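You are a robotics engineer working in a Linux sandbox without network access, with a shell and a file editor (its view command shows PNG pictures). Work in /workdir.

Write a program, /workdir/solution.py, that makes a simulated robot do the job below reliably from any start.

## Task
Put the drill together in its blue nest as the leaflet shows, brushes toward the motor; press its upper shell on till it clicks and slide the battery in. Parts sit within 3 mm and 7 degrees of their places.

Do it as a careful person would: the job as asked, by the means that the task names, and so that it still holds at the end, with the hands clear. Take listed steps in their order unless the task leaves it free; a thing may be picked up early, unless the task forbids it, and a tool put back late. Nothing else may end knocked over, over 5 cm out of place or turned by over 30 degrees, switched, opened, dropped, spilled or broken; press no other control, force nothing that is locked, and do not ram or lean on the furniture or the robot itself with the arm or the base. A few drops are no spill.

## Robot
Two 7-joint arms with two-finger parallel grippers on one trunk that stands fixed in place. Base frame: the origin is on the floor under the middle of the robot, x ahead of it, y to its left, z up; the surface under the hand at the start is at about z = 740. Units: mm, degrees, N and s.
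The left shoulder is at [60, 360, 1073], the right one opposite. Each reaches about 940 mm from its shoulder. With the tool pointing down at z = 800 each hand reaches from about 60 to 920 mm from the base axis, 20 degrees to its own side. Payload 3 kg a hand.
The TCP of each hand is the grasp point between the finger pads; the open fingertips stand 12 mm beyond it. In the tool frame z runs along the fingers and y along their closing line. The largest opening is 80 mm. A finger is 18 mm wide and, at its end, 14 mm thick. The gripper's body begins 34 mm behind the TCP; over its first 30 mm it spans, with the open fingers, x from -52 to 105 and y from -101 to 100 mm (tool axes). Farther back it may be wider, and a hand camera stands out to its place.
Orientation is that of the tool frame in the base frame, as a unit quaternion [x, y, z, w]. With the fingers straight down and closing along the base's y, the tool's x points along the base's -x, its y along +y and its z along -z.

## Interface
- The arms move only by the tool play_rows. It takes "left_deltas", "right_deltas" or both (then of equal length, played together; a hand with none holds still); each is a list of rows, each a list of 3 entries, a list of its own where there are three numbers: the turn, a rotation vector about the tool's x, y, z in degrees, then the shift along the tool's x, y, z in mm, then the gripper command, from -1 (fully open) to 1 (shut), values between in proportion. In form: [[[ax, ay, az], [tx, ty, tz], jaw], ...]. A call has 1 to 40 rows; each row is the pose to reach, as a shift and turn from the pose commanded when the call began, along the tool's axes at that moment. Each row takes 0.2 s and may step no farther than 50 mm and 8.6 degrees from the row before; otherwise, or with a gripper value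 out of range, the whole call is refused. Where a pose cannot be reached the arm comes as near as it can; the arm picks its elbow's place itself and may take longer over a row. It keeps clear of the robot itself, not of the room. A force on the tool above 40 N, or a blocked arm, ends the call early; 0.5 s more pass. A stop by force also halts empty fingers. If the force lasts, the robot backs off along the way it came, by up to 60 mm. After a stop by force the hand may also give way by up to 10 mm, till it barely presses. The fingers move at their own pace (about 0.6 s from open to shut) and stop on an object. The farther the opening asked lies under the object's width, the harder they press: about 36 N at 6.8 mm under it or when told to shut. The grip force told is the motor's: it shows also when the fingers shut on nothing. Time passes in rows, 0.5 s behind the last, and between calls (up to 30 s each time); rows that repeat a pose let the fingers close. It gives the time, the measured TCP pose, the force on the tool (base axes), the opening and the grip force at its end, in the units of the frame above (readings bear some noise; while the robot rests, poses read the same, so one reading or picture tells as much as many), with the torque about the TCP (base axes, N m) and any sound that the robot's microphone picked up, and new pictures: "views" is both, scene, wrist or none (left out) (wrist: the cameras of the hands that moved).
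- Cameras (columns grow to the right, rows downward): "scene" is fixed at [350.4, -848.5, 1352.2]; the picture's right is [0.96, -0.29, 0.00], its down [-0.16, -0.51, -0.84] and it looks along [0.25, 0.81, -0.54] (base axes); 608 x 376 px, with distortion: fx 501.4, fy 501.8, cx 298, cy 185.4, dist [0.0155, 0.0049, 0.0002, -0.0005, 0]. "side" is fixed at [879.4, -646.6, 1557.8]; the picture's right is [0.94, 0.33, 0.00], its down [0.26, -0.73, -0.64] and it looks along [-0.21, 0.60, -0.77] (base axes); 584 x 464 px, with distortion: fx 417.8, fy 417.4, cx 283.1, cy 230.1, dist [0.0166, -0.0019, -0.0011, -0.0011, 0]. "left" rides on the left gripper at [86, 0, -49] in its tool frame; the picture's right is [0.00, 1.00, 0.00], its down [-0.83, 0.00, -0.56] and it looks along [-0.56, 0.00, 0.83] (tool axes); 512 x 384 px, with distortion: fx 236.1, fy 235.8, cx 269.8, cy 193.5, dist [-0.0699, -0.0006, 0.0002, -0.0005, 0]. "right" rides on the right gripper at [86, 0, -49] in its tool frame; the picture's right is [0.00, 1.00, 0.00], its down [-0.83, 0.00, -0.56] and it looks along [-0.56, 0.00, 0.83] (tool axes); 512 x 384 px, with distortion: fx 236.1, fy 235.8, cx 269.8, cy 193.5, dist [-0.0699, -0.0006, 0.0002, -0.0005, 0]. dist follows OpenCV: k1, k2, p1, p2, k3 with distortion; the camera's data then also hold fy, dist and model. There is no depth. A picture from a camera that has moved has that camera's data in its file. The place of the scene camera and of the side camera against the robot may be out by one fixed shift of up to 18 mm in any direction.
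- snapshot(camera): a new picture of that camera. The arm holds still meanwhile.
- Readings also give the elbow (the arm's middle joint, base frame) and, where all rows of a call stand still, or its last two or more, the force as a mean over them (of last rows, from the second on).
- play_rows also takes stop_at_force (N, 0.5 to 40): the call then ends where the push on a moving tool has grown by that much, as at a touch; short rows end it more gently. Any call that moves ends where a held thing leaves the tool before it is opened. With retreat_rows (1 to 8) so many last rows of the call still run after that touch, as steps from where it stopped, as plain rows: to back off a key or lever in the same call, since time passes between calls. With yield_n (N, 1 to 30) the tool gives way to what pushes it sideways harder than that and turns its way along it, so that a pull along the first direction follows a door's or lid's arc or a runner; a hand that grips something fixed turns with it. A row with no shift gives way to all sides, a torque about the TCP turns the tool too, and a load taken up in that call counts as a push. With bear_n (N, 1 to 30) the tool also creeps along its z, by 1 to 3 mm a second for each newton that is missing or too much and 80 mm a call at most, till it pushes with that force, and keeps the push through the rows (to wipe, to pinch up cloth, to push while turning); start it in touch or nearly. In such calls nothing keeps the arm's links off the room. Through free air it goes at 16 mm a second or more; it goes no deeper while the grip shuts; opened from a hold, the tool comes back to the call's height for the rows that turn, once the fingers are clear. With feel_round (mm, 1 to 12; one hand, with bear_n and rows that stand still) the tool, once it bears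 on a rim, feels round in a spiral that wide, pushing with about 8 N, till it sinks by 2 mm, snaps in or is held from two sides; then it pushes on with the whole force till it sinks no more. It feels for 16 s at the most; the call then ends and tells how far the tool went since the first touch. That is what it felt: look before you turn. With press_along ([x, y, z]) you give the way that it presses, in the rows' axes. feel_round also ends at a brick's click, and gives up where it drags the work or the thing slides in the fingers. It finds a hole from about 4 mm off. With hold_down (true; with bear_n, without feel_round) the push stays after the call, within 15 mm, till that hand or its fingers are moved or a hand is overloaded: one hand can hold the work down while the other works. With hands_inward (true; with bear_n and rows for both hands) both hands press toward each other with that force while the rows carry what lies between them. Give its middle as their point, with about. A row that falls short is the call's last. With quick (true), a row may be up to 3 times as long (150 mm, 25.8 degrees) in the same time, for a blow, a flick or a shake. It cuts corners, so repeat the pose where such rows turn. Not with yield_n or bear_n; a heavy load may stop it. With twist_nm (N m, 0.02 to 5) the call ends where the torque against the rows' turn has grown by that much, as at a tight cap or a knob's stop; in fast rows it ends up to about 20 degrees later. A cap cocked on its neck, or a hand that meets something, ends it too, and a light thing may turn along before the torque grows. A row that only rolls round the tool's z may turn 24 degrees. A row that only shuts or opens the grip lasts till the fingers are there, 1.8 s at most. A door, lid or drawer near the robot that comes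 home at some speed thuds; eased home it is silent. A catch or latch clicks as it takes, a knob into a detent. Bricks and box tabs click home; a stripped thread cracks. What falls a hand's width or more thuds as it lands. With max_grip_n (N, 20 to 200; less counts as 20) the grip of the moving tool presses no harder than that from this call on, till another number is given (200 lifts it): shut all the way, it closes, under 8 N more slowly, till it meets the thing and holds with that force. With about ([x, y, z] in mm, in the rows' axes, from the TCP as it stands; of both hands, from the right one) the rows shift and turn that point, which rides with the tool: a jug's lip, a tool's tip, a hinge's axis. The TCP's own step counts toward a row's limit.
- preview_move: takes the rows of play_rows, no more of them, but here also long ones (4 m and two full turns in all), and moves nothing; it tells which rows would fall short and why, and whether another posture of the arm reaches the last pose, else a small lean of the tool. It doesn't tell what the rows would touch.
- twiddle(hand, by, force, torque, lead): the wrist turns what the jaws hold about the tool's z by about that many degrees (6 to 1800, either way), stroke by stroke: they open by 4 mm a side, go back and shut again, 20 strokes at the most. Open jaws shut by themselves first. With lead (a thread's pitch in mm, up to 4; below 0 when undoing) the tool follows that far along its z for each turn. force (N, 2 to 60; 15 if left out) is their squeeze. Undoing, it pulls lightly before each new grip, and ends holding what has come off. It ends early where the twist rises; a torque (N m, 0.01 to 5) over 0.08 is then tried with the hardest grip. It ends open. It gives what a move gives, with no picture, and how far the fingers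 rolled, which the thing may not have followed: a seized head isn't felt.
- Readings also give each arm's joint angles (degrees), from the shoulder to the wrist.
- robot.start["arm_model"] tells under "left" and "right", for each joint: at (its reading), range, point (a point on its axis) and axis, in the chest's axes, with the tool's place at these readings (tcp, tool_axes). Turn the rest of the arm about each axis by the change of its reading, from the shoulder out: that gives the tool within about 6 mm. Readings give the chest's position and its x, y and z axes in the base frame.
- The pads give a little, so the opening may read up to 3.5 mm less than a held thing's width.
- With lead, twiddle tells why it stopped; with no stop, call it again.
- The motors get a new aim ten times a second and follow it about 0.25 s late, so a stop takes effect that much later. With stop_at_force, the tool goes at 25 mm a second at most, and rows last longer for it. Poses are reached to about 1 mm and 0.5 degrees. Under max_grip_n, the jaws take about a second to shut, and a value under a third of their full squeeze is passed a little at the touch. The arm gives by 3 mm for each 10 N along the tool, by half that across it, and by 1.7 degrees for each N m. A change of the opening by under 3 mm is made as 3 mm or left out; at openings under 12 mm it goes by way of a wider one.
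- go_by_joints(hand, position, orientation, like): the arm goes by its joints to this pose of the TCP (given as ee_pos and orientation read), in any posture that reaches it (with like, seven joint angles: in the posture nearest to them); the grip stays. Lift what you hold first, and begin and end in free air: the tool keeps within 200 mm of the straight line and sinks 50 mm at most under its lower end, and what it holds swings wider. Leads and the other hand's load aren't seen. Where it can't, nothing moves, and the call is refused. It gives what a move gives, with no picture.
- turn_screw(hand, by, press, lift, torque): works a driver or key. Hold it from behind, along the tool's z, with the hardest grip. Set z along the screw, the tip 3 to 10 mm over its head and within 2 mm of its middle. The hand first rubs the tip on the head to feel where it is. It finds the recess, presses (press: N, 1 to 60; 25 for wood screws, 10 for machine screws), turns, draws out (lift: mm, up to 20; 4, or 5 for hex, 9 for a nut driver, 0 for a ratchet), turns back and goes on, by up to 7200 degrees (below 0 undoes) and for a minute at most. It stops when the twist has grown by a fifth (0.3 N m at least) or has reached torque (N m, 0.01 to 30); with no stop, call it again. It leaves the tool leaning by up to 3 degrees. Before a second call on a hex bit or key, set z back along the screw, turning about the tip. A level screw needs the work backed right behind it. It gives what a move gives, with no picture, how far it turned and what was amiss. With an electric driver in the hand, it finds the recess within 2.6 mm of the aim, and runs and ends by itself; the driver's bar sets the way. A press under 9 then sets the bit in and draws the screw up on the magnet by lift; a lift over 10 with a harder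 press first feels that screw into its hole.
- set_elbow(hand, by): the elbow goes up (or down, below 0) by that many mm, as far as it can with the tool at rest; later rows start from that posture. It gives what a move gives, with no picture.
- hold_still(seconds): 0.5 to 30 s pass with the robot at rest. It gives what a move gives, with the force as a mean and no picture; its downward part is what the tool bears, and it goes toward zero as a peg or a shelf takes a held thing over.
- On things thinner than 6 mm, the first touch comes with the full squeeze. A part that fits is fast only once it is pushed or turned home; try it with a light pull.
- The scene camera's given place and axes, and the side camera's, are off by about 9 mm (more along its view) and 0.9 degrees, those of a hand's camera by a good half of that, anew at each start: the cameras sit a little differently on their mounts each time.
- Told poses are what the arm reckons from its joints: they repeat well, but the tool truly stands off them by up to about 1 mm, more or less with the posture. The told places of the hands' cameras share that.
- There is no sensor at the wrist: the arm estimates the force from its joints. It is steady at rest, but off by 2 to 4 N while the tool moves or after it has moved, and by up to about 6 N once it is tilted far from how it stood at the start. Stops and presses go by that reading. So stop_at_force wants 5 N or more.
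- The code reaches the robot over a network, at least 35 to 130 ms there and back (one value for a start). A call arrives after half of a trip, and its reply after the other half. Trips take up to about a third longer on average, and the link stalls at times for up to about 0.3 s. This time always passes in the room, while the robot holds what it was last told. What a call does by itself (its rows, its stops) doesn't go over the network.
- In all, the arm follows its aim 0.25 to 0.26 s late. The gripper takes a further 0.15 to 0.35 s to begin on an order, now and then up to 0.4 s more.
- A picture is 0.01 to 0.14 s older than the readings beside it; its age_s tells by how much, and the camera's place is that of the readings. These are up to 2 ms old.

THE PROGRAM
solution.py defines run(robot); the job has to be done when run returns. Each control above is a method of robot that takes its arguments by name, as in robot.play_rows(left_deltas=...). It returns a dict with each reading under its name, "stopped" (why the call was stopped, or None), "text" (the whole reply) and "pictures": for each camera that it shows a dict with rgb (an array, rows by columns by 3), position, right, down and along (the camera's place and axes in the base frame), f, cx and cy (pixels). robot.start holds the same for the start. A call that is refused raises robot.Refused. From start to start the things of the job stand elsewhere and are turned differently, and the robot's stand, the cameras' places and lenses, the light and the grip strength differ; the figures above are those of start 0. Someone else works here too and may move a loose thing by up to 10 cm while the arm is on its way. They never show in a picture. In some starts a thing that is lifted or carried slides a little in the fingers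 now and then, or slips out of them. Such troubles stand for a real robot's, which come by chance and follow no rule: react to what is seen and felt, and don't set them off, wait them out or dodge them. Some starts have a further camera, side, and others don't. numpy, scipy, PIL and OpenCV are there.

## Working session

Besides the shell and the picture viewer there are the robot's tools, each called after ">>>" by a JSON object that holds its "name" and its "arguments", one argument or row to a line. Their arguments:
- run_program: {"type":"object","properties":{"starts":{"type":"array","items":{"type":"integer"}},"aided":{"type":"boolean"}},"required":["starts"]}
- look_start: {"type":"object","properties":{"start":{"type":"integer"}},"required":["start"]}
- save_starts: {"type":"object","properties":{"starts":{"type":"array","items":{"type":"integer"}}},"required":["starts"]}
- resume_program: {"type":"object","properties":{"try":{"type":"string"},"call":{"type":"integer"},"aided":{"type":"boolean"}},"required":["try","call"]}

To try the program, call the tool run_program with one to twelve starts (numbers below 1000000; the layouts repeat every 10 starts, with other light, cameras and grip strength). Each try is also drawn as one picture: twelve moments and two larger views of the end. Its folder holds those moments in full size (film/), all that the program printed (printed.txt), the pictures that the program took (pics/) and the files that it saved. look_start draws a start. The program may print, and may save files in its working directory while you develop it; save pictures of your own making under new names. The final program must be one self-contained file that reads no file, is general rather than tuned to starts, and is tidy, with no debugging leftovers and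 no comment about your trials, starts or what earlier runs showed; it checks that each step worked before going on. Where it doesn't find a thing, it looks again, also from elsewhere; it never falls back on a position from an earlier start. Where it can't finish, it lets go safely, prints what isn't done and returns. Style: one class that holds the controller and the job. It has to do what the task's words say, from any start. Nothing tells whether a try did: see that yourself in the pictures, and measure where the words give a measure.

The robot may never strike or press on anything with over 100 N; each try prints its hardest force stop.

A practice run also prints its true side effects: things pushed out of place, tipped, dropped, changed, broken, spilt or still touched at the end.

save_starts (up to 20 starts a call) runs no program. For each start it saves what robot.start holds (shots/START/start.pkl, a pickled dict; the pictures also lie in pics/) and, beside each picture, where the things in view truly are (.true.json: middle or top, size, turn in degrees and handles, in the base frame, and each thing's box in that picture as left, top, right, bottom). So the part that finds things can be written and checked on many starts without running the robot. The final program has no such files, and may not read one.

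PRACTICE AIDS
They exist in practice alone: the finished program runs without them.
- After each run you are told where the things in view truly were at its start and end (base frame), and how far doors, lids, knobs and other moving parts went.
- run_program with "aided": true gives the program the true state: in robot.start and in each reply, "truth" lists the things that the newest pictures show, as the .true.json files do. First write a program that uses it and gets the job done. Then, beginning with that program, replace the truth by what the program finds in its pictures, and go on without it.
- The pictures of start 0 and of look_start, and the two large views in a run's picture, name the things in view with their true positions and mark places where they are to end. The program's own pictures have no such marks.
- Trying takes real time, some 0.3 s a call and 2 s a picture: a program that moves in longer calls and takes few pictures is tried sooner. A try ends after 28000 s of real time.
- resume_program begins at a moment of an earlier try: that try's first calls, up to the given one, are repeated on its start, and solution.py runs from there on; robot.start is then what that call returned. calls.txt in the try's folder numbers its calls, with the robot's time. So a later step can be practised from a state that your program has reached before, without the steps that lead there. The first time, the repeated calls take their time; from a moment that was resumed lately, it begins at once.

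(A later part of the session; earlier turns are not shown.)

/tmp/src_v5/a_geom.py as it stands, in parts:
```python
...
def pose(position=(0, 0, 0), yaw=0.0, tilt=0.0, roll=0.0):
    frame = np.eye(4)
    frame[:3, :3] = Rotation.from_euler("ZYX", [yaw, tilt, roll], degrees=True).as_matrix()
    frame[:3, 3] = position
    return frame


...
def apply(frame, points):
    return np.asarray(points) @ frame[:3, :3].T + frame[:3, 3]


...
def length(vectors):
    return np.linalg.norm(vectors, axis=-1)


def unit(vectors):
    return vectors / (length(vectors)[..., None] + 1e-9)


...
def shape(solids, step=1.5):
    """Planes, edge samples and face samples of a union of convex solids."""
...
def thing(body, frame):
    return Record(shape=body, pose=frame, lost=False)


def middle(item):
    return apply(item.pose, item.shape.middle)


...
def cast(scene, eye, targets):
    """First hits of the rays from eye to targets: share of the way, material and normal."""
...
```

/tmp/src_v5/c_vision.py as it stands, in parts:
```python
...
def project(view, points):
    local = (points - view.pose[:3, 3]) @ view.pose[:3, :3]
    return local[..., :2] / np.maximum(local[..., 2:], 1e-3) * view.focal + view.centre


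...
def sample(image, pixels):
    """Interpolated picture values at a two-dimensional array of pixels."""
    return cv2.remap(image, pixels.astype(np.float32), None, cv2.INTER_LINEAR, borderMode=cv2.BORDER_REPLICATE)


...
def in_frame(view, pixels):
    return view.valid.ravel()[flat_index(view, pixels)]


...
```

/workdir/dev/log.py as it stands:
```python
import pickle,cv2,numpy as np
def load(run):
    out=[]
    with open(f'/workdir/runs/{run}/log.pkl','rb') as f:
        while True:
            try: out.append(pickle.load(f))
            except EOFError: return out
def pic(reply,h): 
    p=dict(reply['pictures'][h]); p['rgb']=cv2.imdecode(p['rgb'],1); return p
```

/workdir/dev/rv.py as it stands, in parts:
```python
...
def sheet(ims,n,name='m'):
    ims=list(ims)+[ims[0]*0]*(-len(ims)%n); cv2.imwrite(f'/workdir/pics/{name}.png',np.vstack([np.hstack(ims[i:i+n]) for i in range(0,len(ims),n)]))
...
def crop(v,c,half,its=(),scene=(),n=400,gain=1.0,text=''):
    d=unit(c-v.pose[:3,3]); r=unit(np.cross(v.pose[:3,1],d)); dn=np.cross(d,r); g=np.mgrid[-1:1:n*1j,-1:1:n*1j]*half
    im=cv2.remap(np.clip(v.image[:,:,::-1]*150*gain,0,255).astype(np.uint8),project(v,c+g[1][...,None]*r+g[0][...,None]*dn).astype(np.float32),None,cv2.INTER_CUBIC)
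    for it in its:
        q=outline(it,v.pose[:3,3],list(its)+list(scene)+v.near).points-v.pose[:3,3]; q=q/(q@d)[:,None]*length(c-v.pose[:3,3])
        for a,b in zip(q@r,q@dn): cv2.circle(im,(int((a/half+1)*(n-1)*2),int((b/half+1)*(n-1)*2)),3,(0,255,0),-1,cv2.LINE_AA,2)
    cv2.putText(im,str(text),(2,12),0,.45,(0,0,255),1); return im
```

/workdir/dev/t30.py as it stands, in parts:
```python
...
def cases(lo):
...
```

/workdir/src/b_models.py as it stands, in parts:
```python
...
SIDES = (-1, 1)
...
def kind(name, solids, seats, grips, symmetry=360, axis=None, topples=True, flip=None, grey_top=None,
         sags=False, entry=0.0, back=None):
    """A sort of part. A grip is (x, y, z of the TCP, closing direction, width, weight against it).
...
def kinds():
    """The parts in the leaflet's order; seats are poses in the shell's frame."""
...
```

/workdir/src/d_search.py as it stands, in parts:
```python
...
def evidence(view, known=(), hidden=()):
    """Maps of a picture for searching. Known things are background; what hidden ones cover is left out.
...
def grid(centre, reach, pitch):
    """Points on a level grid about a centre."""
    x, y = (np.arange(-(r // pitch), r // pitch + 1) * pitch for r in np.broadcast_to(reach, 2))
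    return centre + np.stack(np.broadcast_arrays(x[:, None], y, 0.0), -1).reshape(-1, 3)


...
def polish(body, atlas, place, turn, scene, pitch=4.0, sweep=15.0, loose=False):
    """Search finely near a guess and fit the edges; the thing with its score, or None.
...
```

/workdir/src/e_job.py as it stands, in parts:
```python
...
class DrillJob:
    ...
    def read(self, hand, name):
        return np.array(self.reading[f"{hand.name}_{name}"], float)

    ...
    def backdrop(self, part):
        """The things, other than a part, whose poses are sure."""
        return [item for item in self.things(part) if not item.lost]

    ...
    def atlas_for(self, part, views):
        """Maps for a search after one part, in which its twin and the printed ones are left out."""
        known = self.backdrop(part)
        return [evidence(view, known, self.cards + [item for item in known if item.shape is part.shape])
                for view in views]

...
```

```bash
cd /workdir; cat src/c_vision.py; cat dev/wrap.py dev/exp_slip.py dev/t30.py dev/t32.py dev/rv.py dev/jr.sh; ls runs | tail -20
```

```text
# ---------------------------------------------------------------- pictures

def table_colour(rgb, guess):
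    """The colour of the table in a picture, or the guess if little of it shows."""
    spots = rgb[:2 * len(rgb) // 3:4, ::4].reshape(-1, 3) + 1.0
    tint, usual = np.log(spots[:, ::2] / spots[:, 1:2]), np.log(guess[::2] / guess[1])
    for radius in (0.15, 0.08, 0.05):
        plain = (length(tint - usual) < radius) & (spots[:, 1] > 70)
        if plain.mean() < 0.25:
            return guess
        usual = np.median(tint[plain], axis=0)
    return np.percentile(spots[plain, 1], 70) * np.exp([usual[0], 0, usual[1]])


def camera_pose(picture):
    axes = Rotation.from_matrix(np.array([picture["right"], picture["down"], picture["along"]]).T)
    return nudge(np.r_[picture["position"], axes.as_rotvec(degrees=True)])


def straighten(picture, white):
    """A picture without lens distortion, coloured against white, with its valid pixels."""
    rows, columns = picture["rgb"].shape[:2]
    lens = np.array([[picture["f"], 0, picture["cx"]], [0, picture.get("fy", picture["f"]), picture["cy"]], [0, 0, 1]])
    wide = lens + [[0, 0, 40], [0, 0, 24], [0, 0, 0]]
    source, _ = cv2.initUndistortRectifyMap(lens, np.array(picture.get("dist", np.zeros(5)), float), None, wide,
                                            (columns + 80, rows + 24), cv2.CV_32FC2)
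    image = cv2.remap((picture["rgb"] / white).astype(np.float32), source, None, cv2.INTER_CUBIC, None,
                      cv2.BORDER_REPLICATE)
    valid = np.pad(((source > 3) & (source < (columns - 4, rows - 4))).all(2)[1:-1, 1:-1], 1)
    return Record(image=np.maximum(image, 0), valid=valid, focal=wide[[0, 1], [0, 1]], centre=wide[:2, 2])


def project(view, points):
    local = (points - view.pose[:3, 3]) @ view.pose[:3, :3]
    return local[..., :2] / np.maximum(local[..., 2:], 1e-3) * view.focal + view.centre


def rays(view, pixels):
    return np.c_[(pixels - view.centre) / view.focal, np.ones(len(pixels))] @ view.pose[:3, :3].T


def sample(image, pixels):
    """Interpolated picture values at a two-dimensional array of pixels."""
    return cv2.remap(image, pixels.astype(np.float32), None, cv2.INTER_LINEAR, borderMode=cv2.BORDER_REPLICATE)


def flat_index(view, pixels):
    """Index of the nearest pixel; what lies outside falls on the invalid border."""
    rows, columns = view.valid.shape
    return (np.clip(pixels[..., 1] + 0.5, 0, rows - 1).astype(np.int32) * columns
            + np.clip(pixels[..., 0] + 0.5, 0, columns - 1).astype(np.int32))


def in_frame(view, pixels):
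    return view.valid.ravel()[flat_index(view, pixels)]


def shaded(material, normal):
    return COLOURS[material, :3] * (1 - COLOURS[material, 3:4] * (1 - normal[:, 2:]))


def outline(item, eye, scene, crease=0.5):
    """The edge samples of a thing that show from eye, with the colour step expected across each."""
    edges = item.shape.edges
    towards = apply(inverse(item.pose), eye) - edges[:, :3]
    one, two = dot(towards, edges[:, 6:9]) > 0, dot(towards, edges[:, 9:12]) > 0
    edges = edges[(one != two) | (one & (dot(edges[:, 6:9], edges[:, 9:12]) < crease))]
    points, along = apply(item.pose, edges[:, :3]), edges[:, 3:6] @ item.pose[:3, :3].T
    depth = length(points - eye)
    shows = cast(scene, eye, points)[0] > 1 - 0.3 / depth
    points, along, depth, size = points[shows], along[shows], depth[shows], edges[shows, 12]
    across = unit(np.cross(points - eye, along))
    (share_a, material_a, normal_a), (share_b, material_b, normal_b) = (
        cast(scene, eye, points + side * across) for side in (0.35, -0.35))
    alike = material_a == material_b
    flush = alike & (dot(normal_a, normal_b) > crease) & (
        abs(np.minimum(share_a, 9) - np.minimum(share_b, 9)) * depth < 2.5)
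    step = shaded(material_a, normal_a) - shaded(material_b, normal_b)
    step[(material_a < 0) | (material_b < 0) | (length(step) < 0.45)] = 0
    size = size * length(np.cross(unit(points - eye), along))
    return Record(points=points[~flush], across=across[~flush], step=unit(step[~flush]), size=size[~flush])


def profiles(item, view, scene, reach):
    """Edge strength along the normal of each shown edge sample, in half pixels out to reach."""
    edge = outline(item, view.pose[:3, 3], scene)
    pixels = project(view, edge.points)
    keep = in_frame(view, pixels)
    if not keep.any():
        return None
    points, pixels, step = edge.points[keep], pixels[keep], edge.step[keep]
    slopes = np.stack([project(view, points + 0.1 * axis) - pixels for axis in np.eye(3)], -1) * 10
    along = np.cross(edge.across[keep], unit(points - view.pose[:3, 3]))
    tangent = unit(dot(slopes, along[:, None]))
    normal = tangent[:, ::-1] * [1, -1]
    normal *= np.sign(dot(normal, dot(slopes, edge.across[keep][:, None])))[:, None]
    offsets = np.arange(-reach - 1, reach + 1.1, 0.5)
    line = pixels[:, None] + offsets[:, None] * normal[:, None]
    colours = sum(sample(view.image, line + k * tangent[:, None]) for k in (-1, 0, 1)) / 3
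    change = (colours[:, 2:] - colours[:, :-2]) / (colours[:, 2:] + colours[:, :-2] + 0.5).mean(2, keepdims=True)
    strength = np.where(step.any(1)[:, None], np.maximum(dot(change, step[:, None]), 0), length(change))
    gradient = (slopes * normal[..., None]).sum(1)
    return Record(points=points, gradient=gradient, strength=strength, offsets=offsets[1:-1],
                  size=edge.size[keep] * length(gradient))


def peaks(profile):
    """Offset in pixels of the best edge on each profile, and how much it is to be trusted."""
    strength, offsets = profile.strength, profile.offsets
    before, here, after = strength[:, :-2], strength[:, 1:-1], strength[:, 2:]
    merit = here * ((here >= before) & (here > after)) * np.exp(-0.5 * (offsets[1:-1] / offsets[-2]) ** 2)
    rows, best = np.arange(len(merit)), merit.argmax(1)
    a, b, c = before[rows, best], here[rows, best], after[rows, best]
    offset = offsets[1:-1][best] + 0.25 * np.clip((c - a) / np.maximum(2 * b - a - c, 1e-9), -1, 1)
    trust = np.clip((merit.max(1) - 0.02) / 0.08, 0, 1)
    return offset, trust * np.minimum(profile.size, 3) / 3


def levers(profile, frame):
    """Pixel shift of each edge sample for each of the six small motions of a frame."""
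    gradient = profile.gradient @ frame[:3, :3]
    return np.c_[gradient, np.radians(np.cross(apply(inverse(frame), profile.points), gradient))]


def solve(rows, offsets, trust, stiffness, strain, scale):
    """Robust least squares step under a prior, and its covariance."""
    step = np.zeros(rows.shape[1])
    for widen in (3, 2, 1, 1, 1):
        weight = trust / (1 + ((offsets - rows @ step) / (scale * widen)) ** 2) / 0.5 ** 2
        normal = (rows.T * weight) @ rows + np.diag(stiffness)
        step = np.linalg.solve(normal, rows.T @ (weight * offsets) - stiffness * strain)
    return step, np.linalg.inv(normal)


def refine(item, views, scene, freedom, reaches=(4, 2.5, 1.5, 1.5)):
    """Fit a thing's pose to the edges in views; freedom is the prior's spread along its own axes.

    Returns the share of its outline that lies on picture edges, and the pose's spread.
    """
    start, stiffness = item.pose, 1 / np.maximum(freedom, 1e-3) ** 2
    support, spread = 0.0, np.array(freedom, float)
    for reach in reaches:
        found = [profiles(item, view, [item] + scene + view.near, reach) for view in views]
        found = [profile for profile in found if profile]
        if not found:
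            break
        rows = np.concatenate([levers(profile, item.pose) for profile in found])
        offsets, trust = np.concatenate([peaks(profile) for profile in found], axis=1)
        step, covariance = solve(rows, offsets, trust, stiffness, six(inverse(start) @ item.pose), reach / 4)
        item.pose = item.pose @ nudge(step)
        whole = sum(np.minimum(profile.size, 3).sum() / 3 for profile in found)
        support = trust @ (abs(offsets - rows @ step) < 0.8) / whole
        spread = np.sqrt(np.diag(covariance))
    return support, spread


def calibrate(views, camera, nest, scene):
    """Fit a camera's pose on its tool together with the poses of shell and plate; returns the first."""
    shell, plate = nest
    start, stiffness = camera, 1 / np.array([5, 5, 5, 1, 1, 1, 5, 5, 0.01, 0.01, 0.01, 0.5,
                                             0.3, 0.3, 0.01, 0.01, 0.01, 0.1]) ** 2
    for reach in (10, 7, 5, 3, 2, 1.5):
        rows, edges = [], []
        for view, item in product(views, nest):
            view.pose = view.tool @ camera
            profile = profiles(item, view, nest + scene + view.near, reach)
            if profile:
                own = levers(profile, item.pose)
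                rows.append(np.c_[-levers(profile, view.pose), own, own * (item is plate)])
                edges.append(peaks(profile))
        strain = np.r_[six(inverse(start) @ camera), np.zeros(6), six(inverse(shell.pose) @ plate.pose)]
        step, _ = solve(np.concatenate(rows), *np.concatenate(edges, 1), stiffness, strain, reach / 4)
        camera = camera @ nudge(step[:6])
        shell.pose, plate.pose = shell.pose @ nudge(step[6:12]), plate.pose @ nudge(step[6:12] + step[12:])
    for view in views:
        view.pose = view.tool @ camera
    return camera

# ================================================================ development only
import pickle, time, os, sys, traceback
np.set_printoptions(suppress=True, linewidth=200, precision=1)
DEV = Record(calls=0, tiles=[], t0=time.time(), quiet=False, pics=0, offline=False, time=0, truth={})
def _f(v, n=1): return '[' + ' '.join(('%.' + str(n) + 'f') % x for x in np.ravel(v)) + ']'
def _rgb(v): return np.clip(v.image[:, :, ::-1] * 150, 0, 255).astype(np.uint8)
def _overlay(it, v, scene, text, n=200, dots=True):
    c = middle(it); half = max(it.shape.radius * 1.15, 26)
    d = unit(c - v.pose[:3, 3]); r = unit(np.cross(v.pose[:3, 1], d)); dn = np.cross(d, r); g = np.mgrid[-1:1:n * 1j, -1:1:n * 1j] * half
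    im = cv2.remap(_rgb(v), project(v, c + g[1][..., None] * r + g[0][..., None] * dn).astype(np.float32), None, cv2.INTER_CUBIC)
    if dots:
        e = outline(it, v.pose[:3, 3], [it] + scene + v.near); q = e.points - v.pose[:3, 3]; q = q / (q @ d)[:, None] * length(c - v.pose[:3, 3])
        for a, b in zip(q @ r, q @ dn): cv2.circle(im, (int((a / half + 1) * (n - 1) * 2), int((b / half + 1) * (n - 1) * 2)), 2, (0, 255, 0), -1, cv2.LINE_AA, 2)
    cv2.putText(im, text, (2, 12), 0, .4, (0, 0, 255), 1)
    return im
def _tile(it, views, job, text):
    for v in views:
        cv2.imwrite('tile_%03d_%03d.jpg' % (DEV.calls, DEV.pics), _overlay(it, v, [o for o in job.around(it) if o.shape is not it.shape], '%d %s' % (DEV.calls, text))); DEV.pics += 1
def trace(what, *a):
    p = lambda *x: print('#%d' % DEV.calls, *x, flush=True)
    if what == 'play':
        hand, options, miss, r = a; n = hand.name
        extra = r['text'] if DEV.text else ''
        sound = ['HEARD ' + str(r['heard'])] if r.get('heard') else []
        p('  .', n[0], _f(r[n + '_ee_pos']), 'miss', _f(miss), 'F', _f(r[n + '_ft_force']), 'gap', r[n + '_finger_gap'], r[n + '_grasp_force'], options or '', (r['stopped'] or '').split('; the commanded')[0].replace('the force on the tool changed by as much as was asked', 'touch'), *sound, *[k + ': ' + str(r[k])[:150] for k in r if 'reach' in k or 'short' in k])
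    elif what == 'calib':
        hand, job, support, shift = a
        p('calib', hand.name, 'shift', _f(shift), 'support %.2f' % support, _f(six(hand.camera @ inverse(hand.mount))), 'nest', _f(job.shell.pose[:3, 3]), '%.2f' % heading(job.shell.pose), 'cpu %.0f' % time.process_time())
    elif what == 'found':
        part, it = a
        p('found', part.kind.name, it and (_f(middle(it), 0), round(heading(it.pose)), round(it.score, 2)))
    elif what == 'examined':
        part, it, views, job = a
        if it:
            p('EXAMINED', part.kind.name, _f(middle(it), 0), 'up', _f(it.pose[2, :3], 2), 'yaw %.0f score %.2f' % (heading(it.pose), it.score), 'truth', [(t['centre'], t['yaw'], t['tilt']) for n, t in DEV.truth.values() if NAMES.get(t['name']) == part.kind.name and n > DEV.calls - 6], 'cpu %.0f' % time.process_time())
            _tile(it, views[:2], job, 'examined')
    elif what == 'recognise':
        part, found, newest = a
        p('  recognise', part.kind.name, [it and round(it.score, 2) for it in found], 'newest', newest and round(newest, 2))
    elif what == 'fit':
        tag, it, views, fit, job, delta = a
        p('  fit', tag, 'support %.2f' % fit[0], 'spread', _f(fit[1], 2), 'delta', _f(delta, 2))
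        if tag != 'shell' and len(views) < 3: _tile(it, views, job, tag)
    elif what == 'plan':
        plan, job = a
        p('PLAN', plan.part.kind.name, plan.hand.name, 'cost %.0f' % plan.cost, 'at', _f(job.stance(plan.hand, plan.start @ plan.reach), 0), 'w %.0f %.0f' % (plan.grip.width, plan.gap), plan.base.kind.name if plan.base else '', '' if plan.final else 'to ' + _f(job.stance(plan.hand, plan.goal @ plan.grip.tool), 0), 'cpu %.0f t %.0f' % (time.process_time(), DEV.time))
    elif what == 'checkpoint':
        job = a[0]
        if job.parts[-3].home: judge(job)
        robot, job.robot = job.robot, None
        for it in job.parts: it.shape.templates.clear()
        for h in job.hands: h.__dict__.pop('first_view', None)
        pickle.dump((DEV.calls, job.__dict__), open('state_%03d.pkl' % DEV.calls, 'wb')); job.robot = robot
    else:
        p(what, *[_f(x, 2) if isinstance(x, np.ndarray) else x for x in a])
DEV.text = False
class Logged:
    def __init__(self, robot):
        self.robot, self.start, self.Refused = robot, robot.start, robot.Refused
        self.file = open('log.pkl', 'wb'); self.keep('start', {}, robot.start)
    def keep(self, name, args, reply):
        reply = dict(reply)
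        reply['pictures'] = {k: dict(v, rgb=cv2.imencode('.png', v['rgb'])[1]) for k, v in (reply.get('pictures') or {}).items()}
        pickle.dump((DEV.calls, name, args, reply), self.file); self.file.flush()
    def __getattr__(self, name):
        def call(**args):
            DEV.calls += 1
            reply = getattr(self.robot, name)(**args); DEV.time = reply.get('time', DEV.time)
            for t in reply.get('truth') or []:
                if ('lever' in t['name'] or 'clip' in t['name']) and t['tilt'] != DEV.truth.get(t['name'] + '0', (0, {'tilt': 0}))[1]['tilt']: print('#%d TILT' % DEV.calls, t['name'], t['tilt'], 't', DEV.time)
            for t in reply.get('truth') or []: DEV.truth[t['name'] + str(int(t['centre'][0] > 700) * ('brush' in t['name']))] = (DEV.calls, t)
            self.keep(name, args, reply); return reply
        return call
def truths(*names):
    for k, (n, t) in DEV.truth.items():
        if not names or any(x in k for x in names): print('#%d truth' % n, k, t['centre'], 'yaw', t['yaw'], 'tilt', t['tilt'], t['foot_top_z'])
def run(robot):
    if not RESUME: job = DrillJob(Logged(robot))
    else:
        job = DrillJob.__new__(DrillJob); job.robot = Logged(robot)
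        DEV.calls, state = pickle.load(open(RESUME, 'rb')); state.pop('robot'); job.__dict__.update(state)
        for it, fresh in zip(job.parts, [Record(kind=k, seat=s) for k in kinds() for s in k.seats]): it.kind, it.shape, it.seat, it.tries = fresh.kind, fresh.kind.shape, fresh.seat, 0
        for it in [job.table, job.shell, job.plate] + job.cards: it.lost = False
        job.survey = lambda: None
    real, sys.stdout = sys.stdout, open('trace.txt', 'w')
    try: experiment(job) if 'experiment' in globals() else job.run()
    finally: sys.stdout.flush(); sys.stdout = real
    print(*[l for l in open('trace.txt') if l.startswith(('Setback', 'Not done', 'The drill'))][-8:], sep='', end='')
    print('cpu %.0f real %.0f robot %.0f calls %d' % (time.process_time(), time.time() - DEV.t0, DEV.time, DEV.calls))
NAMES={'brass brush holder':'brush holder','dust filter':'dust filter','yellow reversing lever':'reversing lever','white work light':'work light','red speed slide':'speed slide','belt clip':'belt clip','drill motor':'motor','gear unit with chuck':'gear unit','grey terminal block':'terminal block','green control board':'control board','blue capacitor':'capacitor','trigger switch':'trigger switch','upper drill shell':'upper shell','drill battery':'battery'}
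def judge(job, tag='JUDGE'):
    if not job.robot.start.get('truth'): return
    T = job.robot.robot.snapshot(camera='scene')['truth']; DEV.calls += 1
    top = [t for t in T if t['name'] == 'lower drill shell'] or [t for t in T if t['name'] == 'upper drill shell' and job.lid.home]
    if not top: return
    S = pose((*top[0]['centre'][:2], TABLE), top[0]['yaw'] * .5 + heading(job.shell.pose) * .5) @ pose((*-job.lid.shape.middle[:2], 0)); out = []
    for t in T:
        c = [(apply(inverse(S), t['centre']) - apply(p.seat, p.shape.middle), p) for p in job.parts if p.kind.name == NAMES.get(t['name']) and p.home]
        if c:
            e, p = min(c, key=lambda x: length(x[0])); s = p.kind.symmetry
            out.append('%s %s y%.0f t%s' % (p.kind.name[:7], _f(e), (t['yaw'] - heading(S @ p.seat) + s / 2) % s - s / 2, t['tilt']))
    print(tag, ' | '.join(out))
def experiment(job):
    rng = np.random.default_rng(int(abs(job.read(job.hands[0], 'ee_pos')).sum() * 10))
    pick, play, state = DrillJob.pick, DrillJob.play, Record(armed=False, done=set())
    def my_pick(self, plan):
        pick(self, plan)
        if id(plan.part) not in state.done and plan.final:
            state.done.add(id(plan.part)); state.armed = rng.random() < 0.65
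    def my_play(self, hand, tools, look=False, **options):
        if not (state.armed and hand.load): return play(self, hand, tools, look, **options)
        state.armed = False
        k = int(rng.integers(1, max(2, min(len(tools) - 1, 14))))
        rows = self.rows(hand, tools[:k + 2]); R = rows[hand.name + '_deltas']
        for r in R[k:]: r[2] = max(-1, 1 - (hand.load.width + 9) / 40)
        print('#%d INJECT' % DEV.calls, hand.load.kind.name, 'row', k, _f(tools[k][:3, 3], 0))
        self.robot.play_rows(views='none', **rows); hand.aim = tools[:k + 2][-1]
        play(self, hand, [hand.aim] * 6)
        raise RuntimeError('the injected drop did not happen')
    DrillJob.pick, DrillJob.play = my_pick, my_play
    job.run()
# score and edge support of logged examinations
exec(open('/workdir/dev/rv.py').read())
import re
trace=lambda *a:None
def cases(lo):
  for f in sorted(glob.glob('/workdir/runs/0*/trace.txt')):
    run=f.split('/')[-2]
    if int(run[:3])<lo or not glob.glob(f'/workdir/runs/{run}/state_*.pkl'): continue
    ms=list(re.finditer(r'#(\d+) EXAMINED (.*?) \[(.*?)\] up \[(.*?)\] yaw (\S+) score (\S+) truth (.*) cpu',open(f).read()))
    if not ms: continue
    L=log.load(run)
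    for m in ms:
        n=int(m[1]); c=np.array(m[3].split(),float); up=unit(np.array(m[4].split(),float)); t=eval(m[7])
        try: job=job_at(run,n,L)
        except Exception as e: continue
        ns=[e[0] for e in L if e[0]<=n and e[3].get('pictures')][-3:]
        part=[p for p in job.parts if p.kind.name==m[2] and not p.home]
        if not part: continue
        part=part[0]; R=levelling(-up); T=pose(); T[:3,:3]=R; R=pose(yaw=float(m[5])-heading(T))[:3,:3]@R
        ok=any(length(c-x[0])<5 for x in t) if t else None
        yield run,n,job,part,[view_at(job,k) for k in ns],c,R,ok,float(m[6]),t
if __name__=='__main__':
  for run,n,job,part,views,c,R,ok,s,t in cases(int(sys.argv[1])):
    scene=job.backdrop(part); atlas=[evidence(v,scene,job.cards) for v in views]
    it=polish(part.shape,atlas,c,R,[job.table]+scene,1,3)
    sup=refine(it,views,[job.table]+scene,np.zeros(6),(1.5,))[0]
    print(run,n,part.kind.name,ok,'logged',s,'score %.2f support %.2f'%(it.score,sup),'head_down',part.kind.grey_top and head_down(it,views,scene),'upz %.0f'%it.pose[2,2],[x[2] for x in t],flush=True)
# collect view sets of the trigger with its true pose
exec(open('/workdir/dev/rv.py').read())
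import re
trace=lambda *a:None
out=[]
for f in sorted(glob.glob('/workdir/runs/0*/trace.txt')):
    run=f.split('/')[-2]
    if int(run[:3])<26 or run.startswith(('027','026_start28')): continue
    txt=open(f).read(); L=log.load(run); P=[e[0] for e in L if e[3].get('pictures')]
    sets=[(int(m[1]),'exam',[p for p in P if p<=int(m[1])][-3:]) for m in re.finditer(r'#(\d+) EXAMINED trigger',txt)]
    m=re.search(r'#(\d+) PLAN trigger',txt); sets.append((int(m[1]),'pick',[p for p in P if p>int(m[1])][:3]))
    for n,tag,ns in sets:
        job=job_at(run,n,L); part=job.parts[-3]; views=[view_at(job,k) for k in ns]
        t=[t for e in L if e[0]<=ns[-1] for t in e[3].get('truth') or [] if 'trigger' in t['name']][-1]
        scene=[job.table]+job.backdrop(part); atlas=job.atlas_for(part,views); c=np.array(t['centre'])
        if t['tilt']==90:
            it=identify(part.shape,atlas,[(grid(c,4,4),attitudes(part,d)) for d in part.kind.downs[1:5]],scene,4,6,6)
        else: it=polish(part.shape,atlas,c,pose(yaw=t['yaw'],roll=t['tilt'])[:3,:3],scene,1,3)
        out.append((run,n,tag,t,it.pose,views,[Record(shape=s.shape,pose=s.pose) for s in scene if s is job.table or length(middle(s)-c)<s.shape.radius+80]))
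        print(run,n,tag,t['tilt'],t['yaw'],'%.2f %.2f'%(it.score,it.support),it.pose[:3,2],heading(it.pose),flush=True)
for o in out:
    for s in o[-1]: s.shape.templates.clear()
pickle.dump(out,open('/tmp/trig.pkl','wb'))
# views of a logged run, with the state's calibration
import sys,pickle,glob,time; sys.path.insert(0,'/workdir/dev')
for f in sorted(glob.glob('/workdir/src/[a-e]_*.py')): exec(open(f).read())
exec(open('/workdir/dev/wrap.py').read())
import log
np.set_printoptions(suppress=True,linewidth=170,precision=2)
def sheet(ims,n,name='m'):
    ims=list(ims)+[ims[0]*0]*(-len(ims)%n); cv2.imwrite(f'/workdir/pics/{name}.png',np.vstack([np.hstack(ims[i:i+n]) for i in range(0,len(ims),n)]))
def reply(L,n):
    r=dict([e for e in L if e[0]==n][0][3]); r['pictures']={h:log.pic(r,h) for h in r['pictures']}; return r
def job_at(run,n,L=None):
    L=L or log.load(run); fs=[f for f in sorted(glob.glob(f'/workdir/runs/{run}/state_*.pkl')) if int(f[-7:-4])<=n]
    job=DrillJob.__new__(DrillJob); job.__dict__.update(pickle.load(open(fs[-1],'rb'))[1]); job.L=L
    for it,(k,s) in zip(job.parts,[(k,s) for k in kinds() for s in k.seats]): it.kind,it.shape,it.seat=k,k.shape,s
    for it in [job.table, job.shell, job.plate] + job.cards: it.lost = False
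    return job
def view_at(job,n):
    job.reading=reply(job.L,n); h=[h for h in job.hands if h.name in job.reading['pictures']][0]; return job.view(h)
def crop(v,c,half,its=(),scene=(),n=400,gain=1.0,text=''):
    d=unit(c-v.pose[:3,3]); r=unit(np.cross(v.pose[:3,1],d)); dn=np.cross(d,r); g=np.mgrid[-1:1:n*1j,-1:1:n*1j]*half
    im=cv2.remap(np.clip(v.image[:,:,::-1]*150*gain,0,255).astype(np.uint8),project(v,c+g[1][...,None]*r+g[0][...,None]*dn).astype(np.float32),None,cv2.INTER_CUBIC)
    for it in its:
        q=outline(it,v.pose[:3,3],list(its)+list(scene)+v.near).points-v.pose[:3,3]; q=q/(q@d)[:,None]*length(c-v.pose[:3,3])
        for a,b in zip(q@r,q@dn): cv2.circle(im,(int((a/half+1)*(n-1)*2),int((b/half+1)*(n-1)*2)),3,(0,255,0),-1,cv2.LINE_AA,2)
    cv2.putText(im,str(text),(2,12),0,.45,(0,0,255),1); return im
#!/bin/bash
# brief result of runs: setbacks, examined, last judge (only large errors)
for r in /workdir/runs/$1*; do echo "== $(basename $r)"; grep -E "Setback|EXAMINED|Not done|Traceback" $r/trace.txt | cut -c1-175
grep JUDGE $r/trace.txt | tail -1 | python3 -c "
import sys,re,math
l=sys.stdin.read()[6:].strip(); out=[]; items=l.split(' | ') if l else []
for it in items:
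    m=re.match(r'(.{1,7}?) \[(.*)\] y(\S+) t(\S+)',it); d=math.dist(list(map(float,m[2].split())),[0,0,0])
    if d>1.7 or float(m[4])>2 or (abs(float(m[3]))>2 and 'capa' not in it): out.append(it)
print('JUDGE',len(items),'in view;',' | '.join(out))"
done
029_start32
029_start33
030_start34
030_start35
030_start36
030_start37
030_start38
030_start39
031_start40
031_start41
031_start42
031_start43
031_start44
031_start45
032_start46
032_start47
032_start48
032_start49
032_start50
032_start51
```

```bash
cd /workdir; export OMP_NUM_THREADS=1 OPENBLAS_NUM_THREADS=1
cat > dev/t33.py <<'E'
# collect examinations of parts with a flip cue
exec(open('/workdir/dev/t30.py').read().split("if __name__")[0])
out=[]
for run,n,job,part,views,c,R,ok,s,t in cases(26):
    if part.kind.name not in ('brush holder','capacitor') or not ok: continue
    scene=job.backdrop(part); atlas=job.atlas_for(part,views)
    it=polish(part.shape,atlas,c,R,[job.table]+scene,1,3)
    t=min(t,key=lambda x:length(c-x[0]))
    print(run,n,part.kind.name,s,'%.2f %.2f'%(it.score,it.support),it.pose[:3,2],t,flush=True)
    out.append((run,n,part.kind.name,t,it.pose,views,[Record(shape=s.shape,pose=s.pose) for s in scene if length(middle(s)-c)<s.shape.radius+80]))
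for o in out:
    for s in o[-1]: s.shape.templates.clear()
pickle.dump(out,open('/tmp/flip.pkl','wb'))
E
timeout 560 python3 dev/t33.py
```

```text
026_start20 74 brush holder 0.79 0.78 0.80 [-0. -0.  1.] ([457.0, 59.0, 752.0], 148.0, 0)
026_start28 184 brush holder 0.37 0.38 0.76 [0. 0. 1.] ([605.0, 201.0, 752.0], -16.0, 0)
026_start28 194 brush holder 0.41 0.40 0.73 [ 0. -0. -1.] ([605.0, 201.0, 752.0], -16.0, 0)
026_start28 200 brush holder 0.76 0.40 0.74 [-0. -0.  1.] ([605.0, 201.0, 752.0], -16.0, 0)
026_start28 222 brush holder 0.77 0.41 0.79 [-0.  0.  1.] ([605.0, 201.0, 752.0], -16.0, 0)
029_start31 76 brush holder 0.72 0.72 0.69 [0. 0. 1.] ([806.0, -92.0, 752.0], 108.0, 0)
030_start34 58 brush holder 0.76 0.77 0.84 [-0.  0. -1.] ([470.0, 61.0, 752.0], 152.0, 0)
030_start34 64 brush holder 0.73 0.71 0.73 [0. 0. 1.] ([470.0, 61.0, 752.0], 152.0, 0)
030_start34 321 capacitor 0.79 0.79 0.60 [ 0.96 -0.28  0.01] ([617.0, 28.0, 747.0], -106.0, 90)
030_start34 336 capacitor 0.78 0.72 0.54 [ 0.95 -0.31  0.01] ([521.0, 60.0, 746.0], -108.0, 90)
030_start34 356 capacitor 0.52 0.53 0.65 [ 0. -0.  1.] ([485.0, -123.0, 803.0], -98.0, 0)
030_start39 141 brush holder 0.42 0.45 0.74 [-0.  0.  1.] ([662.0, 237.0, 752.0], 33.0, 0)
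030_start39 523 capacitor 0.66 0.64 0.74 [0. 0. 1.] ([639.0, -168.0, 761.0], -127.0, 0)
031_start44 345 capacitor 0.89 0.88 0.66 [0.11 0.99 0.01] ([751.0, 135.0, 747.0], 173.0, 90)
031_start44 366 capacitor 0.57 0.56 0.65 [0. 0. 1.] ([485.0, -123.0, 803.0], 162.0, 0)
032_start46 425 capacitor 0.33 0.36 0.62 [-0.68  0.7   0.21] ([670.0, -92.0, 756.0], -140.0, 86)
032_start46 429 capacitor 0.46 0.43 0.56 [-0.71  0.7   0.07] ([670.0, -92.0, 756.0], -140.0, 86)
032_start46 433 capacitor 0.44 0.43 0.63 [-0.71  0.69  0.09] ([670.0, -92.0, 756.0], -140.0, 86)
032_start46 437 capacitor 0.45 0.43 0.54 [-0.72  0.69  0.08] ([670.0, -92.0, 756.0], -140.0, 86)
032_start46 441 capacitor 0.44 0.43 0.66 [-0.72  0.69  0.08] ([670.0, -92.0, 756.0], -140.0, 86)
032_start46 445 capacitor 0.46 0.43 0.57 [-0.72  0.69  0.06] ([670.0, -92.0, 756.0], -140.0, 86)
032_start46 449 capacitor 0.46 0.43 0.63 [ 0.72 -0.69 -0.09] ([670.0, -92.0, 756.0], -140.0, 86)
032_start46 453 capacitor 0.46 0.43 0.55 [-0.71  0.7   0.08] ([670.0, -92.0, 756.0], -140.0, 86)
032_start46 457 capacitor 0.41 0.42 0.56 [-0.72  0.69  0.01] ([670.0, -92.0, 756.0], -140.0, 86)
032_start46 461 capacitor 0.42 0.41 0.57 [-0.72  0.69  0.02] ([670.0, -92.0, 756.0], -140.0, 86)
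032_start46 465 capacitor 0.48 0.45 0.60 [-0.72  0.69  0.07] ([670.0, -92.0, 756.0], -140.0, 86)
032_start46 469 capacitor 0.47 0.44 0.58 [-0.72  0.69  0.08] ([670.0, -92.0, 756.0], -140.0, 86)
032_start46 473 capacitor 0.48 0.44 0.59 [-0.71  0.69  0.09] ([670.0, -92.0, 756.0], -140.0, 86)
032_start47 59 brush holder 0.58 0.58 0.65 [ 0. -0.  1.] ([531.0, -45.0, 758.0], 1.0, 0)
032_start47 428 capacitor 0.77 0.32 0.14 [-0.95  0.32  0.  ] ([733.0, 204.0, 747.0], 47.0, 90)
032_start47 448 capacitor 0.62 0.57 0.66 [-0.  0.  1.] ([556.0, -228.0, 803.0], -125.0, 0)
032_start48 58 brush holder 0.64 0.63 0.59 [-0. -0.  1.] ([718.0, 59.0, 758.0], -48.0, 0)
032_start48 551 capacitor 0.86 0.78 0.76 [ 0.03 -1.    0.03] ([1042.0, 280.0, 746.0], -175.0, 90)
032_start48 555 capacitor 0.86 0.87 0.76 [-0.14  0.99  0.03] ([1042.0, 280.0, 746.0], -175.0, 90)
032_start48 559 capacitor 0.86 0.07 0.11 [-0.81 -0.58  0.  ] ([1042.0, 280.0, 746.0], -175.0, 90)
032_start48 563 capacitor 0.86 0.75 0.71 [ 0.09 -1.   -0.01] ([1042.0, 280.0, 746.0], -175.0, 90)
032_start48 567 capacitor 0.87 0.79 0.75 [ 0.12 -0.99 -0.  ] ([1042.0, 280.0, 746.0], -175.0, 90)
032_start48 571 capacitor 0.87 0.86 0.78 [-0.13  0.99  0.03] ([1042.0, 280.0, 746.0], -175.0, 90)
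032_start48 575 capacitor 0.85 0.86 0.77 [-0.14  0.99  0.03] ([1042.0, 280.0, 746.0], -175.0, 90)
032_start48 579 capacitor 0.86 0.72 0.56 [ 0.2  -0.98 -0.01] ([1042.0, 280.0, 746.0], -175.0, 90)
032_start48 583 capacitor 0.83 0.79 0.69 [ 0.13 -0.99 -0.01] ([1042.0, 280.0, 746.0], -175.0, 90)
032_start48 587 capacitor 0.86 0.86 0.76 [-0.13  0.99  0.03] ([1042.0, 280.0, 746.0], -175.0, 90)
032_start48 591 capacitor 0.87 0.77 0.68 [ 0.08 -1.    0.  ] ([1042.0, 280.0, 746.0], -175.0, 90)
032_start48 595 capacitor 0.87 0.87 0.78 [-0.12  0.99  0.02] ([1042.0, 280.0, 746.0], -175.0, 90)
032_start48 599 capacitor 0.87 0.21 0.21 [-0.83  0.56  0.  ] ([1042.0, 280.0, 746.0], -175.0, 90)
032_start49 58 brush holder 0.61 0.29 0.23 [0.71 0.7  0.  ] ([718.0, 15.0, 752.0], -13.0, 90)
032_start50 87 brush holder 0.83 0.82 0.65 [0.01 1.   0.  ] ([440.0, -91.0, 747.0], 0.0, 90)
032_start50 129 brush holder 0.88 0.87 0.77 [0.01 1.   0.  ] ([458.0, 59.0, 747.0], 0.0, 90)
032_start50 152 brush holder 0.31 0.36 0.63 [-0. -0.  1.] ([324.0, -79.0, 800.0], -1.0, 0)
032_start51 73 brush holder 0.83 0.82 0.43 [-0.28 -0.96 -0.  ] ([480.0, -20.0, 746.0], -6.0, 90)
032_start51 91 brush holder 0.31 0.33 0.71 [ 0. -0. -1.] ([569.0, -312.0, 800.0], -62.0, 180)
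032_start51 144 brush holder 0.17 0.34 0.31 [-0.  0. -1.] ([530.0, 112.0, 800.0], -62.0, 180)
```

```bash
cd /workdir; export OMP_NUM_THREADS=1 OPENBLAS_NUM_THREADS=1
cat > dev/t34.py <<'E'
exec(open('/workdir/dev/rv.py').read())
K={k.name:k for k in kinds()}; D=pickle.load(open('/tmp/flip.pkl','rb')); ims=[]
for run,n,name,t,P,views,scene in D:
    if name!='brush holder': continue
    it=thing(K[name].shape,P)
    if run=='032_start49':
        atlas=[evidence(v,[],[]) for v in views]
    print(run,n,t,P[:3,2])
    for k,view in enumerate(views):
      for side in SIDES:
        z=(1+side)*it.shape.middle[2]
        pts=apply(P,grid(np.array([0,2.1,z]),1.5,0.75)); ref=apply(P,[(x,y,z) for x,y in ((4.4,0),(-4.4,0),(4.4,3),(-4.4,3),(0,-3.2),(3,-3.2),(-3,-3.2))])
        eye=view.pose[:3,3]; facing=side*P[:3,2]@unit(eye-pts[0])
        if facing>0.2 and in_frame(view,project(view,pts)).all() and cast(scene+view.near,eye,pts)[0].min()>0.99:
            a=sample(view.image,project(view,pts)[None])[0]; b=sample(view.image,project(view,ref)[None])[0]
            print('   view',k,'side',side,'facing %.2f'%facing,'mark',np.median(a,0),'ref',np.median(b,0),'ratio %.2f'%(np.median(a[:,0])/np.median(b[:,0])))
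    ims+=[crop(v,middle(it),20,[],n=200,gain=1.3,text=f'{run[-7:]} {n}') for v in views]
sheet(ims,9)
E
python3 dev/t34.py
```

```text
026_start20 74 ([457.0, 59.0, 752.0], 148.0, 0) [-0. -0.  1.]
   view 0 side 1 facing 0.73 mark [0.29 0.28 0.26] ref [0.72 0.56 0.26] ratio 0.41
   view 1 side 1 facing 0.62 mark [0.33 0.3  0.27] ref [0.77 0.64 0.34] ratio 0.44
   view 2 side 1 facing 0.75 mark [0.33 0.31 0.29] ref [1.02 0.83 0.42] ratio 0.32
026_start28 184 ([605.0, 201.0, 752.0], -16.0, 0) [0. 0. 1.]
026_start28 194 ([605.0, 201.0, 752.0], -16.0, 0) [ 0. -0. -1.]
026_start28 200 ([605.0, 201.0, 752.0], -16.0, 0) [-0. -0.  1.]
026_start28 222 ([605.0, 201.0, 752.0], -16.0, 0) [-0.  0.  1.]
029_start31 76 ([806.0, -92.0, 752.0], 108.0, 0) [0. 0. 1.]
   view 0 side 1 facing 0.76 mark [0.31 0.31 0.31] ref [0.82 0.64 0.3 ] ratio 0.38
   view 1 side 1 facing 0.57 mark [0.28 0.26 0.25] ref [0.69 0.59 0.3 ] ratio 0.41
   view 2 side 1 facing 0.80 mark [0.26 0.25 0.26] ref [1.01 0.81 0.37] ratio 0.25
030_start34 58 ([470.0, 61.0, 752.0], 152.0, 0) [-0.  0. -1.]
   view 0 side -1 facing 0.75 mark [0.21 0.19 0.18] ref [0.66 0.52 0.23] ratio 0.32
   view 1 side -1 facing 0.61 mark [0.2  0.17 0.15] ref [0.52 0.46 0.22] ratio 0.37
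   view 2 side -1 facing 0.75 mark [0.17 0.16 0.15] ref [0.57 0.43 0.2 ] ratio 0.31
030_start34 64 ([470.0, 61.0, 752.0], 152.0, 0) [0. 0. 1.]
   view 0 side 1 facing 0.79 mark [0.28 0.27 0.26] ref [0.8  0.64 0.35] ratio 0.35
   view 1 side 1 facing 0.82 mark [0.21 0.2  0.2 ] ref [0.5  0.38 0.16] ratio 0.43
   view 2 side 1 facing 0.91 mark [0.17 0.17 0.17] ref [0.43 0.34 0.13] ratio 0.39
030_start39 141 ([662.0, 237.0, 752.0], 33.0, 0) [-0.  0.  1.]
   view 0 side 1 facing 0.82 mark [0.39 0.38 0.38] ref [1.32 1.26 0.7 ] ratio 0.30
   view 1 side 1 facing 0.73 mark [0.3  0.29 0.29] ref [0.75 0.57 0.27] ratio 0.40
   view 2 side 1 facing 0.92 mark [0.31 0.31 0.32] ref [0.75 0.58 0.24] ratio 0.42
032_start47 59 ([531.0, -45.0, 758.0], 1.0, 0) [ 0. -0.  1.]
   view 0 side 1 facing 0.64 mark [0.2  0.18 0.15] ref [0.57 0.48 0.22] ratio 0.35
   view 1 side 1 facing 0.74 mark [0.28 0.27 0.28] ref [0.69 0.53 0.27] ratio 0.40
   view 2 side 1 facing 0.62 mark [0.25 0.23 0.21] ref [0.55 0.42 0.22] ratio 0.46
032_start48 58 ([718.0, 59.0, 758.0], -48.0, 0) [-0. -0.  1.]
   view 0 side 1 facing 0.71 mark [0.34 0.32 0.3 ] ref [0.85 0.68 0.36] ratio 0.40
   view 1 side 1 facing 0.77 mark [0.24 0.23 0.23] ref [0.61 0.48 0.22] ratio 0.38
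   view 2 side 1 facing 0.60 mark [0.25 0.22 0.19] ref [0.68 0.6  0.28] ratio 0.37
032_start49 58 ([718.0, 15.0, 752.0], -13.0, 90) [0.71 0.7  0.  ]
   view 1 side -1 facing 0.55 mark [0.21 0.18 0.07] ref [0.2  0.22 0.15] ratio 1.03
032_start50 87 ([440.0, -91.0, 747.0], 0.0, 90) [0.01 1.   0.  ]
   view 0 side 1 facing 0.63 mark [0.17 0.14 0.12] ref [0.44 0.33 0.14] ratio 0.40
032_start50 129 ([458.0, 59.0, 747.0], 0.0, 90) [0.01 1.   0.  ]
   view 1 side -1 facing 0.39 mark [0.61 0.49 0.28] ref [0.61 0.52 0.32] ratio 1.00
   view 2 side 1 facing 0.32 mark [0.18 0.15 0.12] ref [0.43 0.34 0.18] ratio 0.41
032_start50 152 ([324.0, -79.0, 800.0], -1.0, 0) [-0. -0.  1.]
   view 0 side 1 facing 0.60 mark [0.34 0.34 0.36] ref [0.86 0.69 0.32] ratio 0.40
   view 1 side 1 facing 0.76 mark [0.27 0.26 0.27] ref [0.58 0.46 0.19] ratio 0.46
   view 2 side 1 facing 0.66 mark [0.32 0.32 0.33] ref [1.15 1.14 0.66] ratio 0.28
032_start51 73 ([480.0, -20.0, 746.0], -6.0, 90) [-0.28 -0.96 -0.  ]
   view 2 side -1 facing 0.63 mark [0.16 0.12 0.06] ref [0.35 0.24 0.13] ratio 0.47
032_start51 91 ([569.0, -312.0, 800.0], -62.0, 180) [ 0. -0. -1.]
   view 0 side -1 facing 0.77 mark [0.84 0.65 0.29] ref [0.8  0.62 0.28] ratio 1.05
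   view 1 side -1 facing 0.65 mark [0.61 0.47 0.19] ref [0.58 0.46 0.2 ] ratio 1.04
   view 2 side -1 facing 0.65 mark [1.1  0.9  0.45] ref [1.11 0.93 0.47] ratio 0.99
032_start51 144 ([530.0, 112.0, 800.0], -62.0, 180) [-0.  0. -1.]
   view 0 side -1 facing 0.75 mark [0.66 0.52 0.22] ref [0.69 0.53 0.23] ratio 0.96
   view 1 side -1 facing 0.81 mark [0.79 0.61 0.26] ref [0.81 0.63 0.27] ratio 0.97
   view 2 side -1 facing 0.82 mark [0.71 0.55 0.23] ref [0.71 0.56 0.23] ratio 0.99
```

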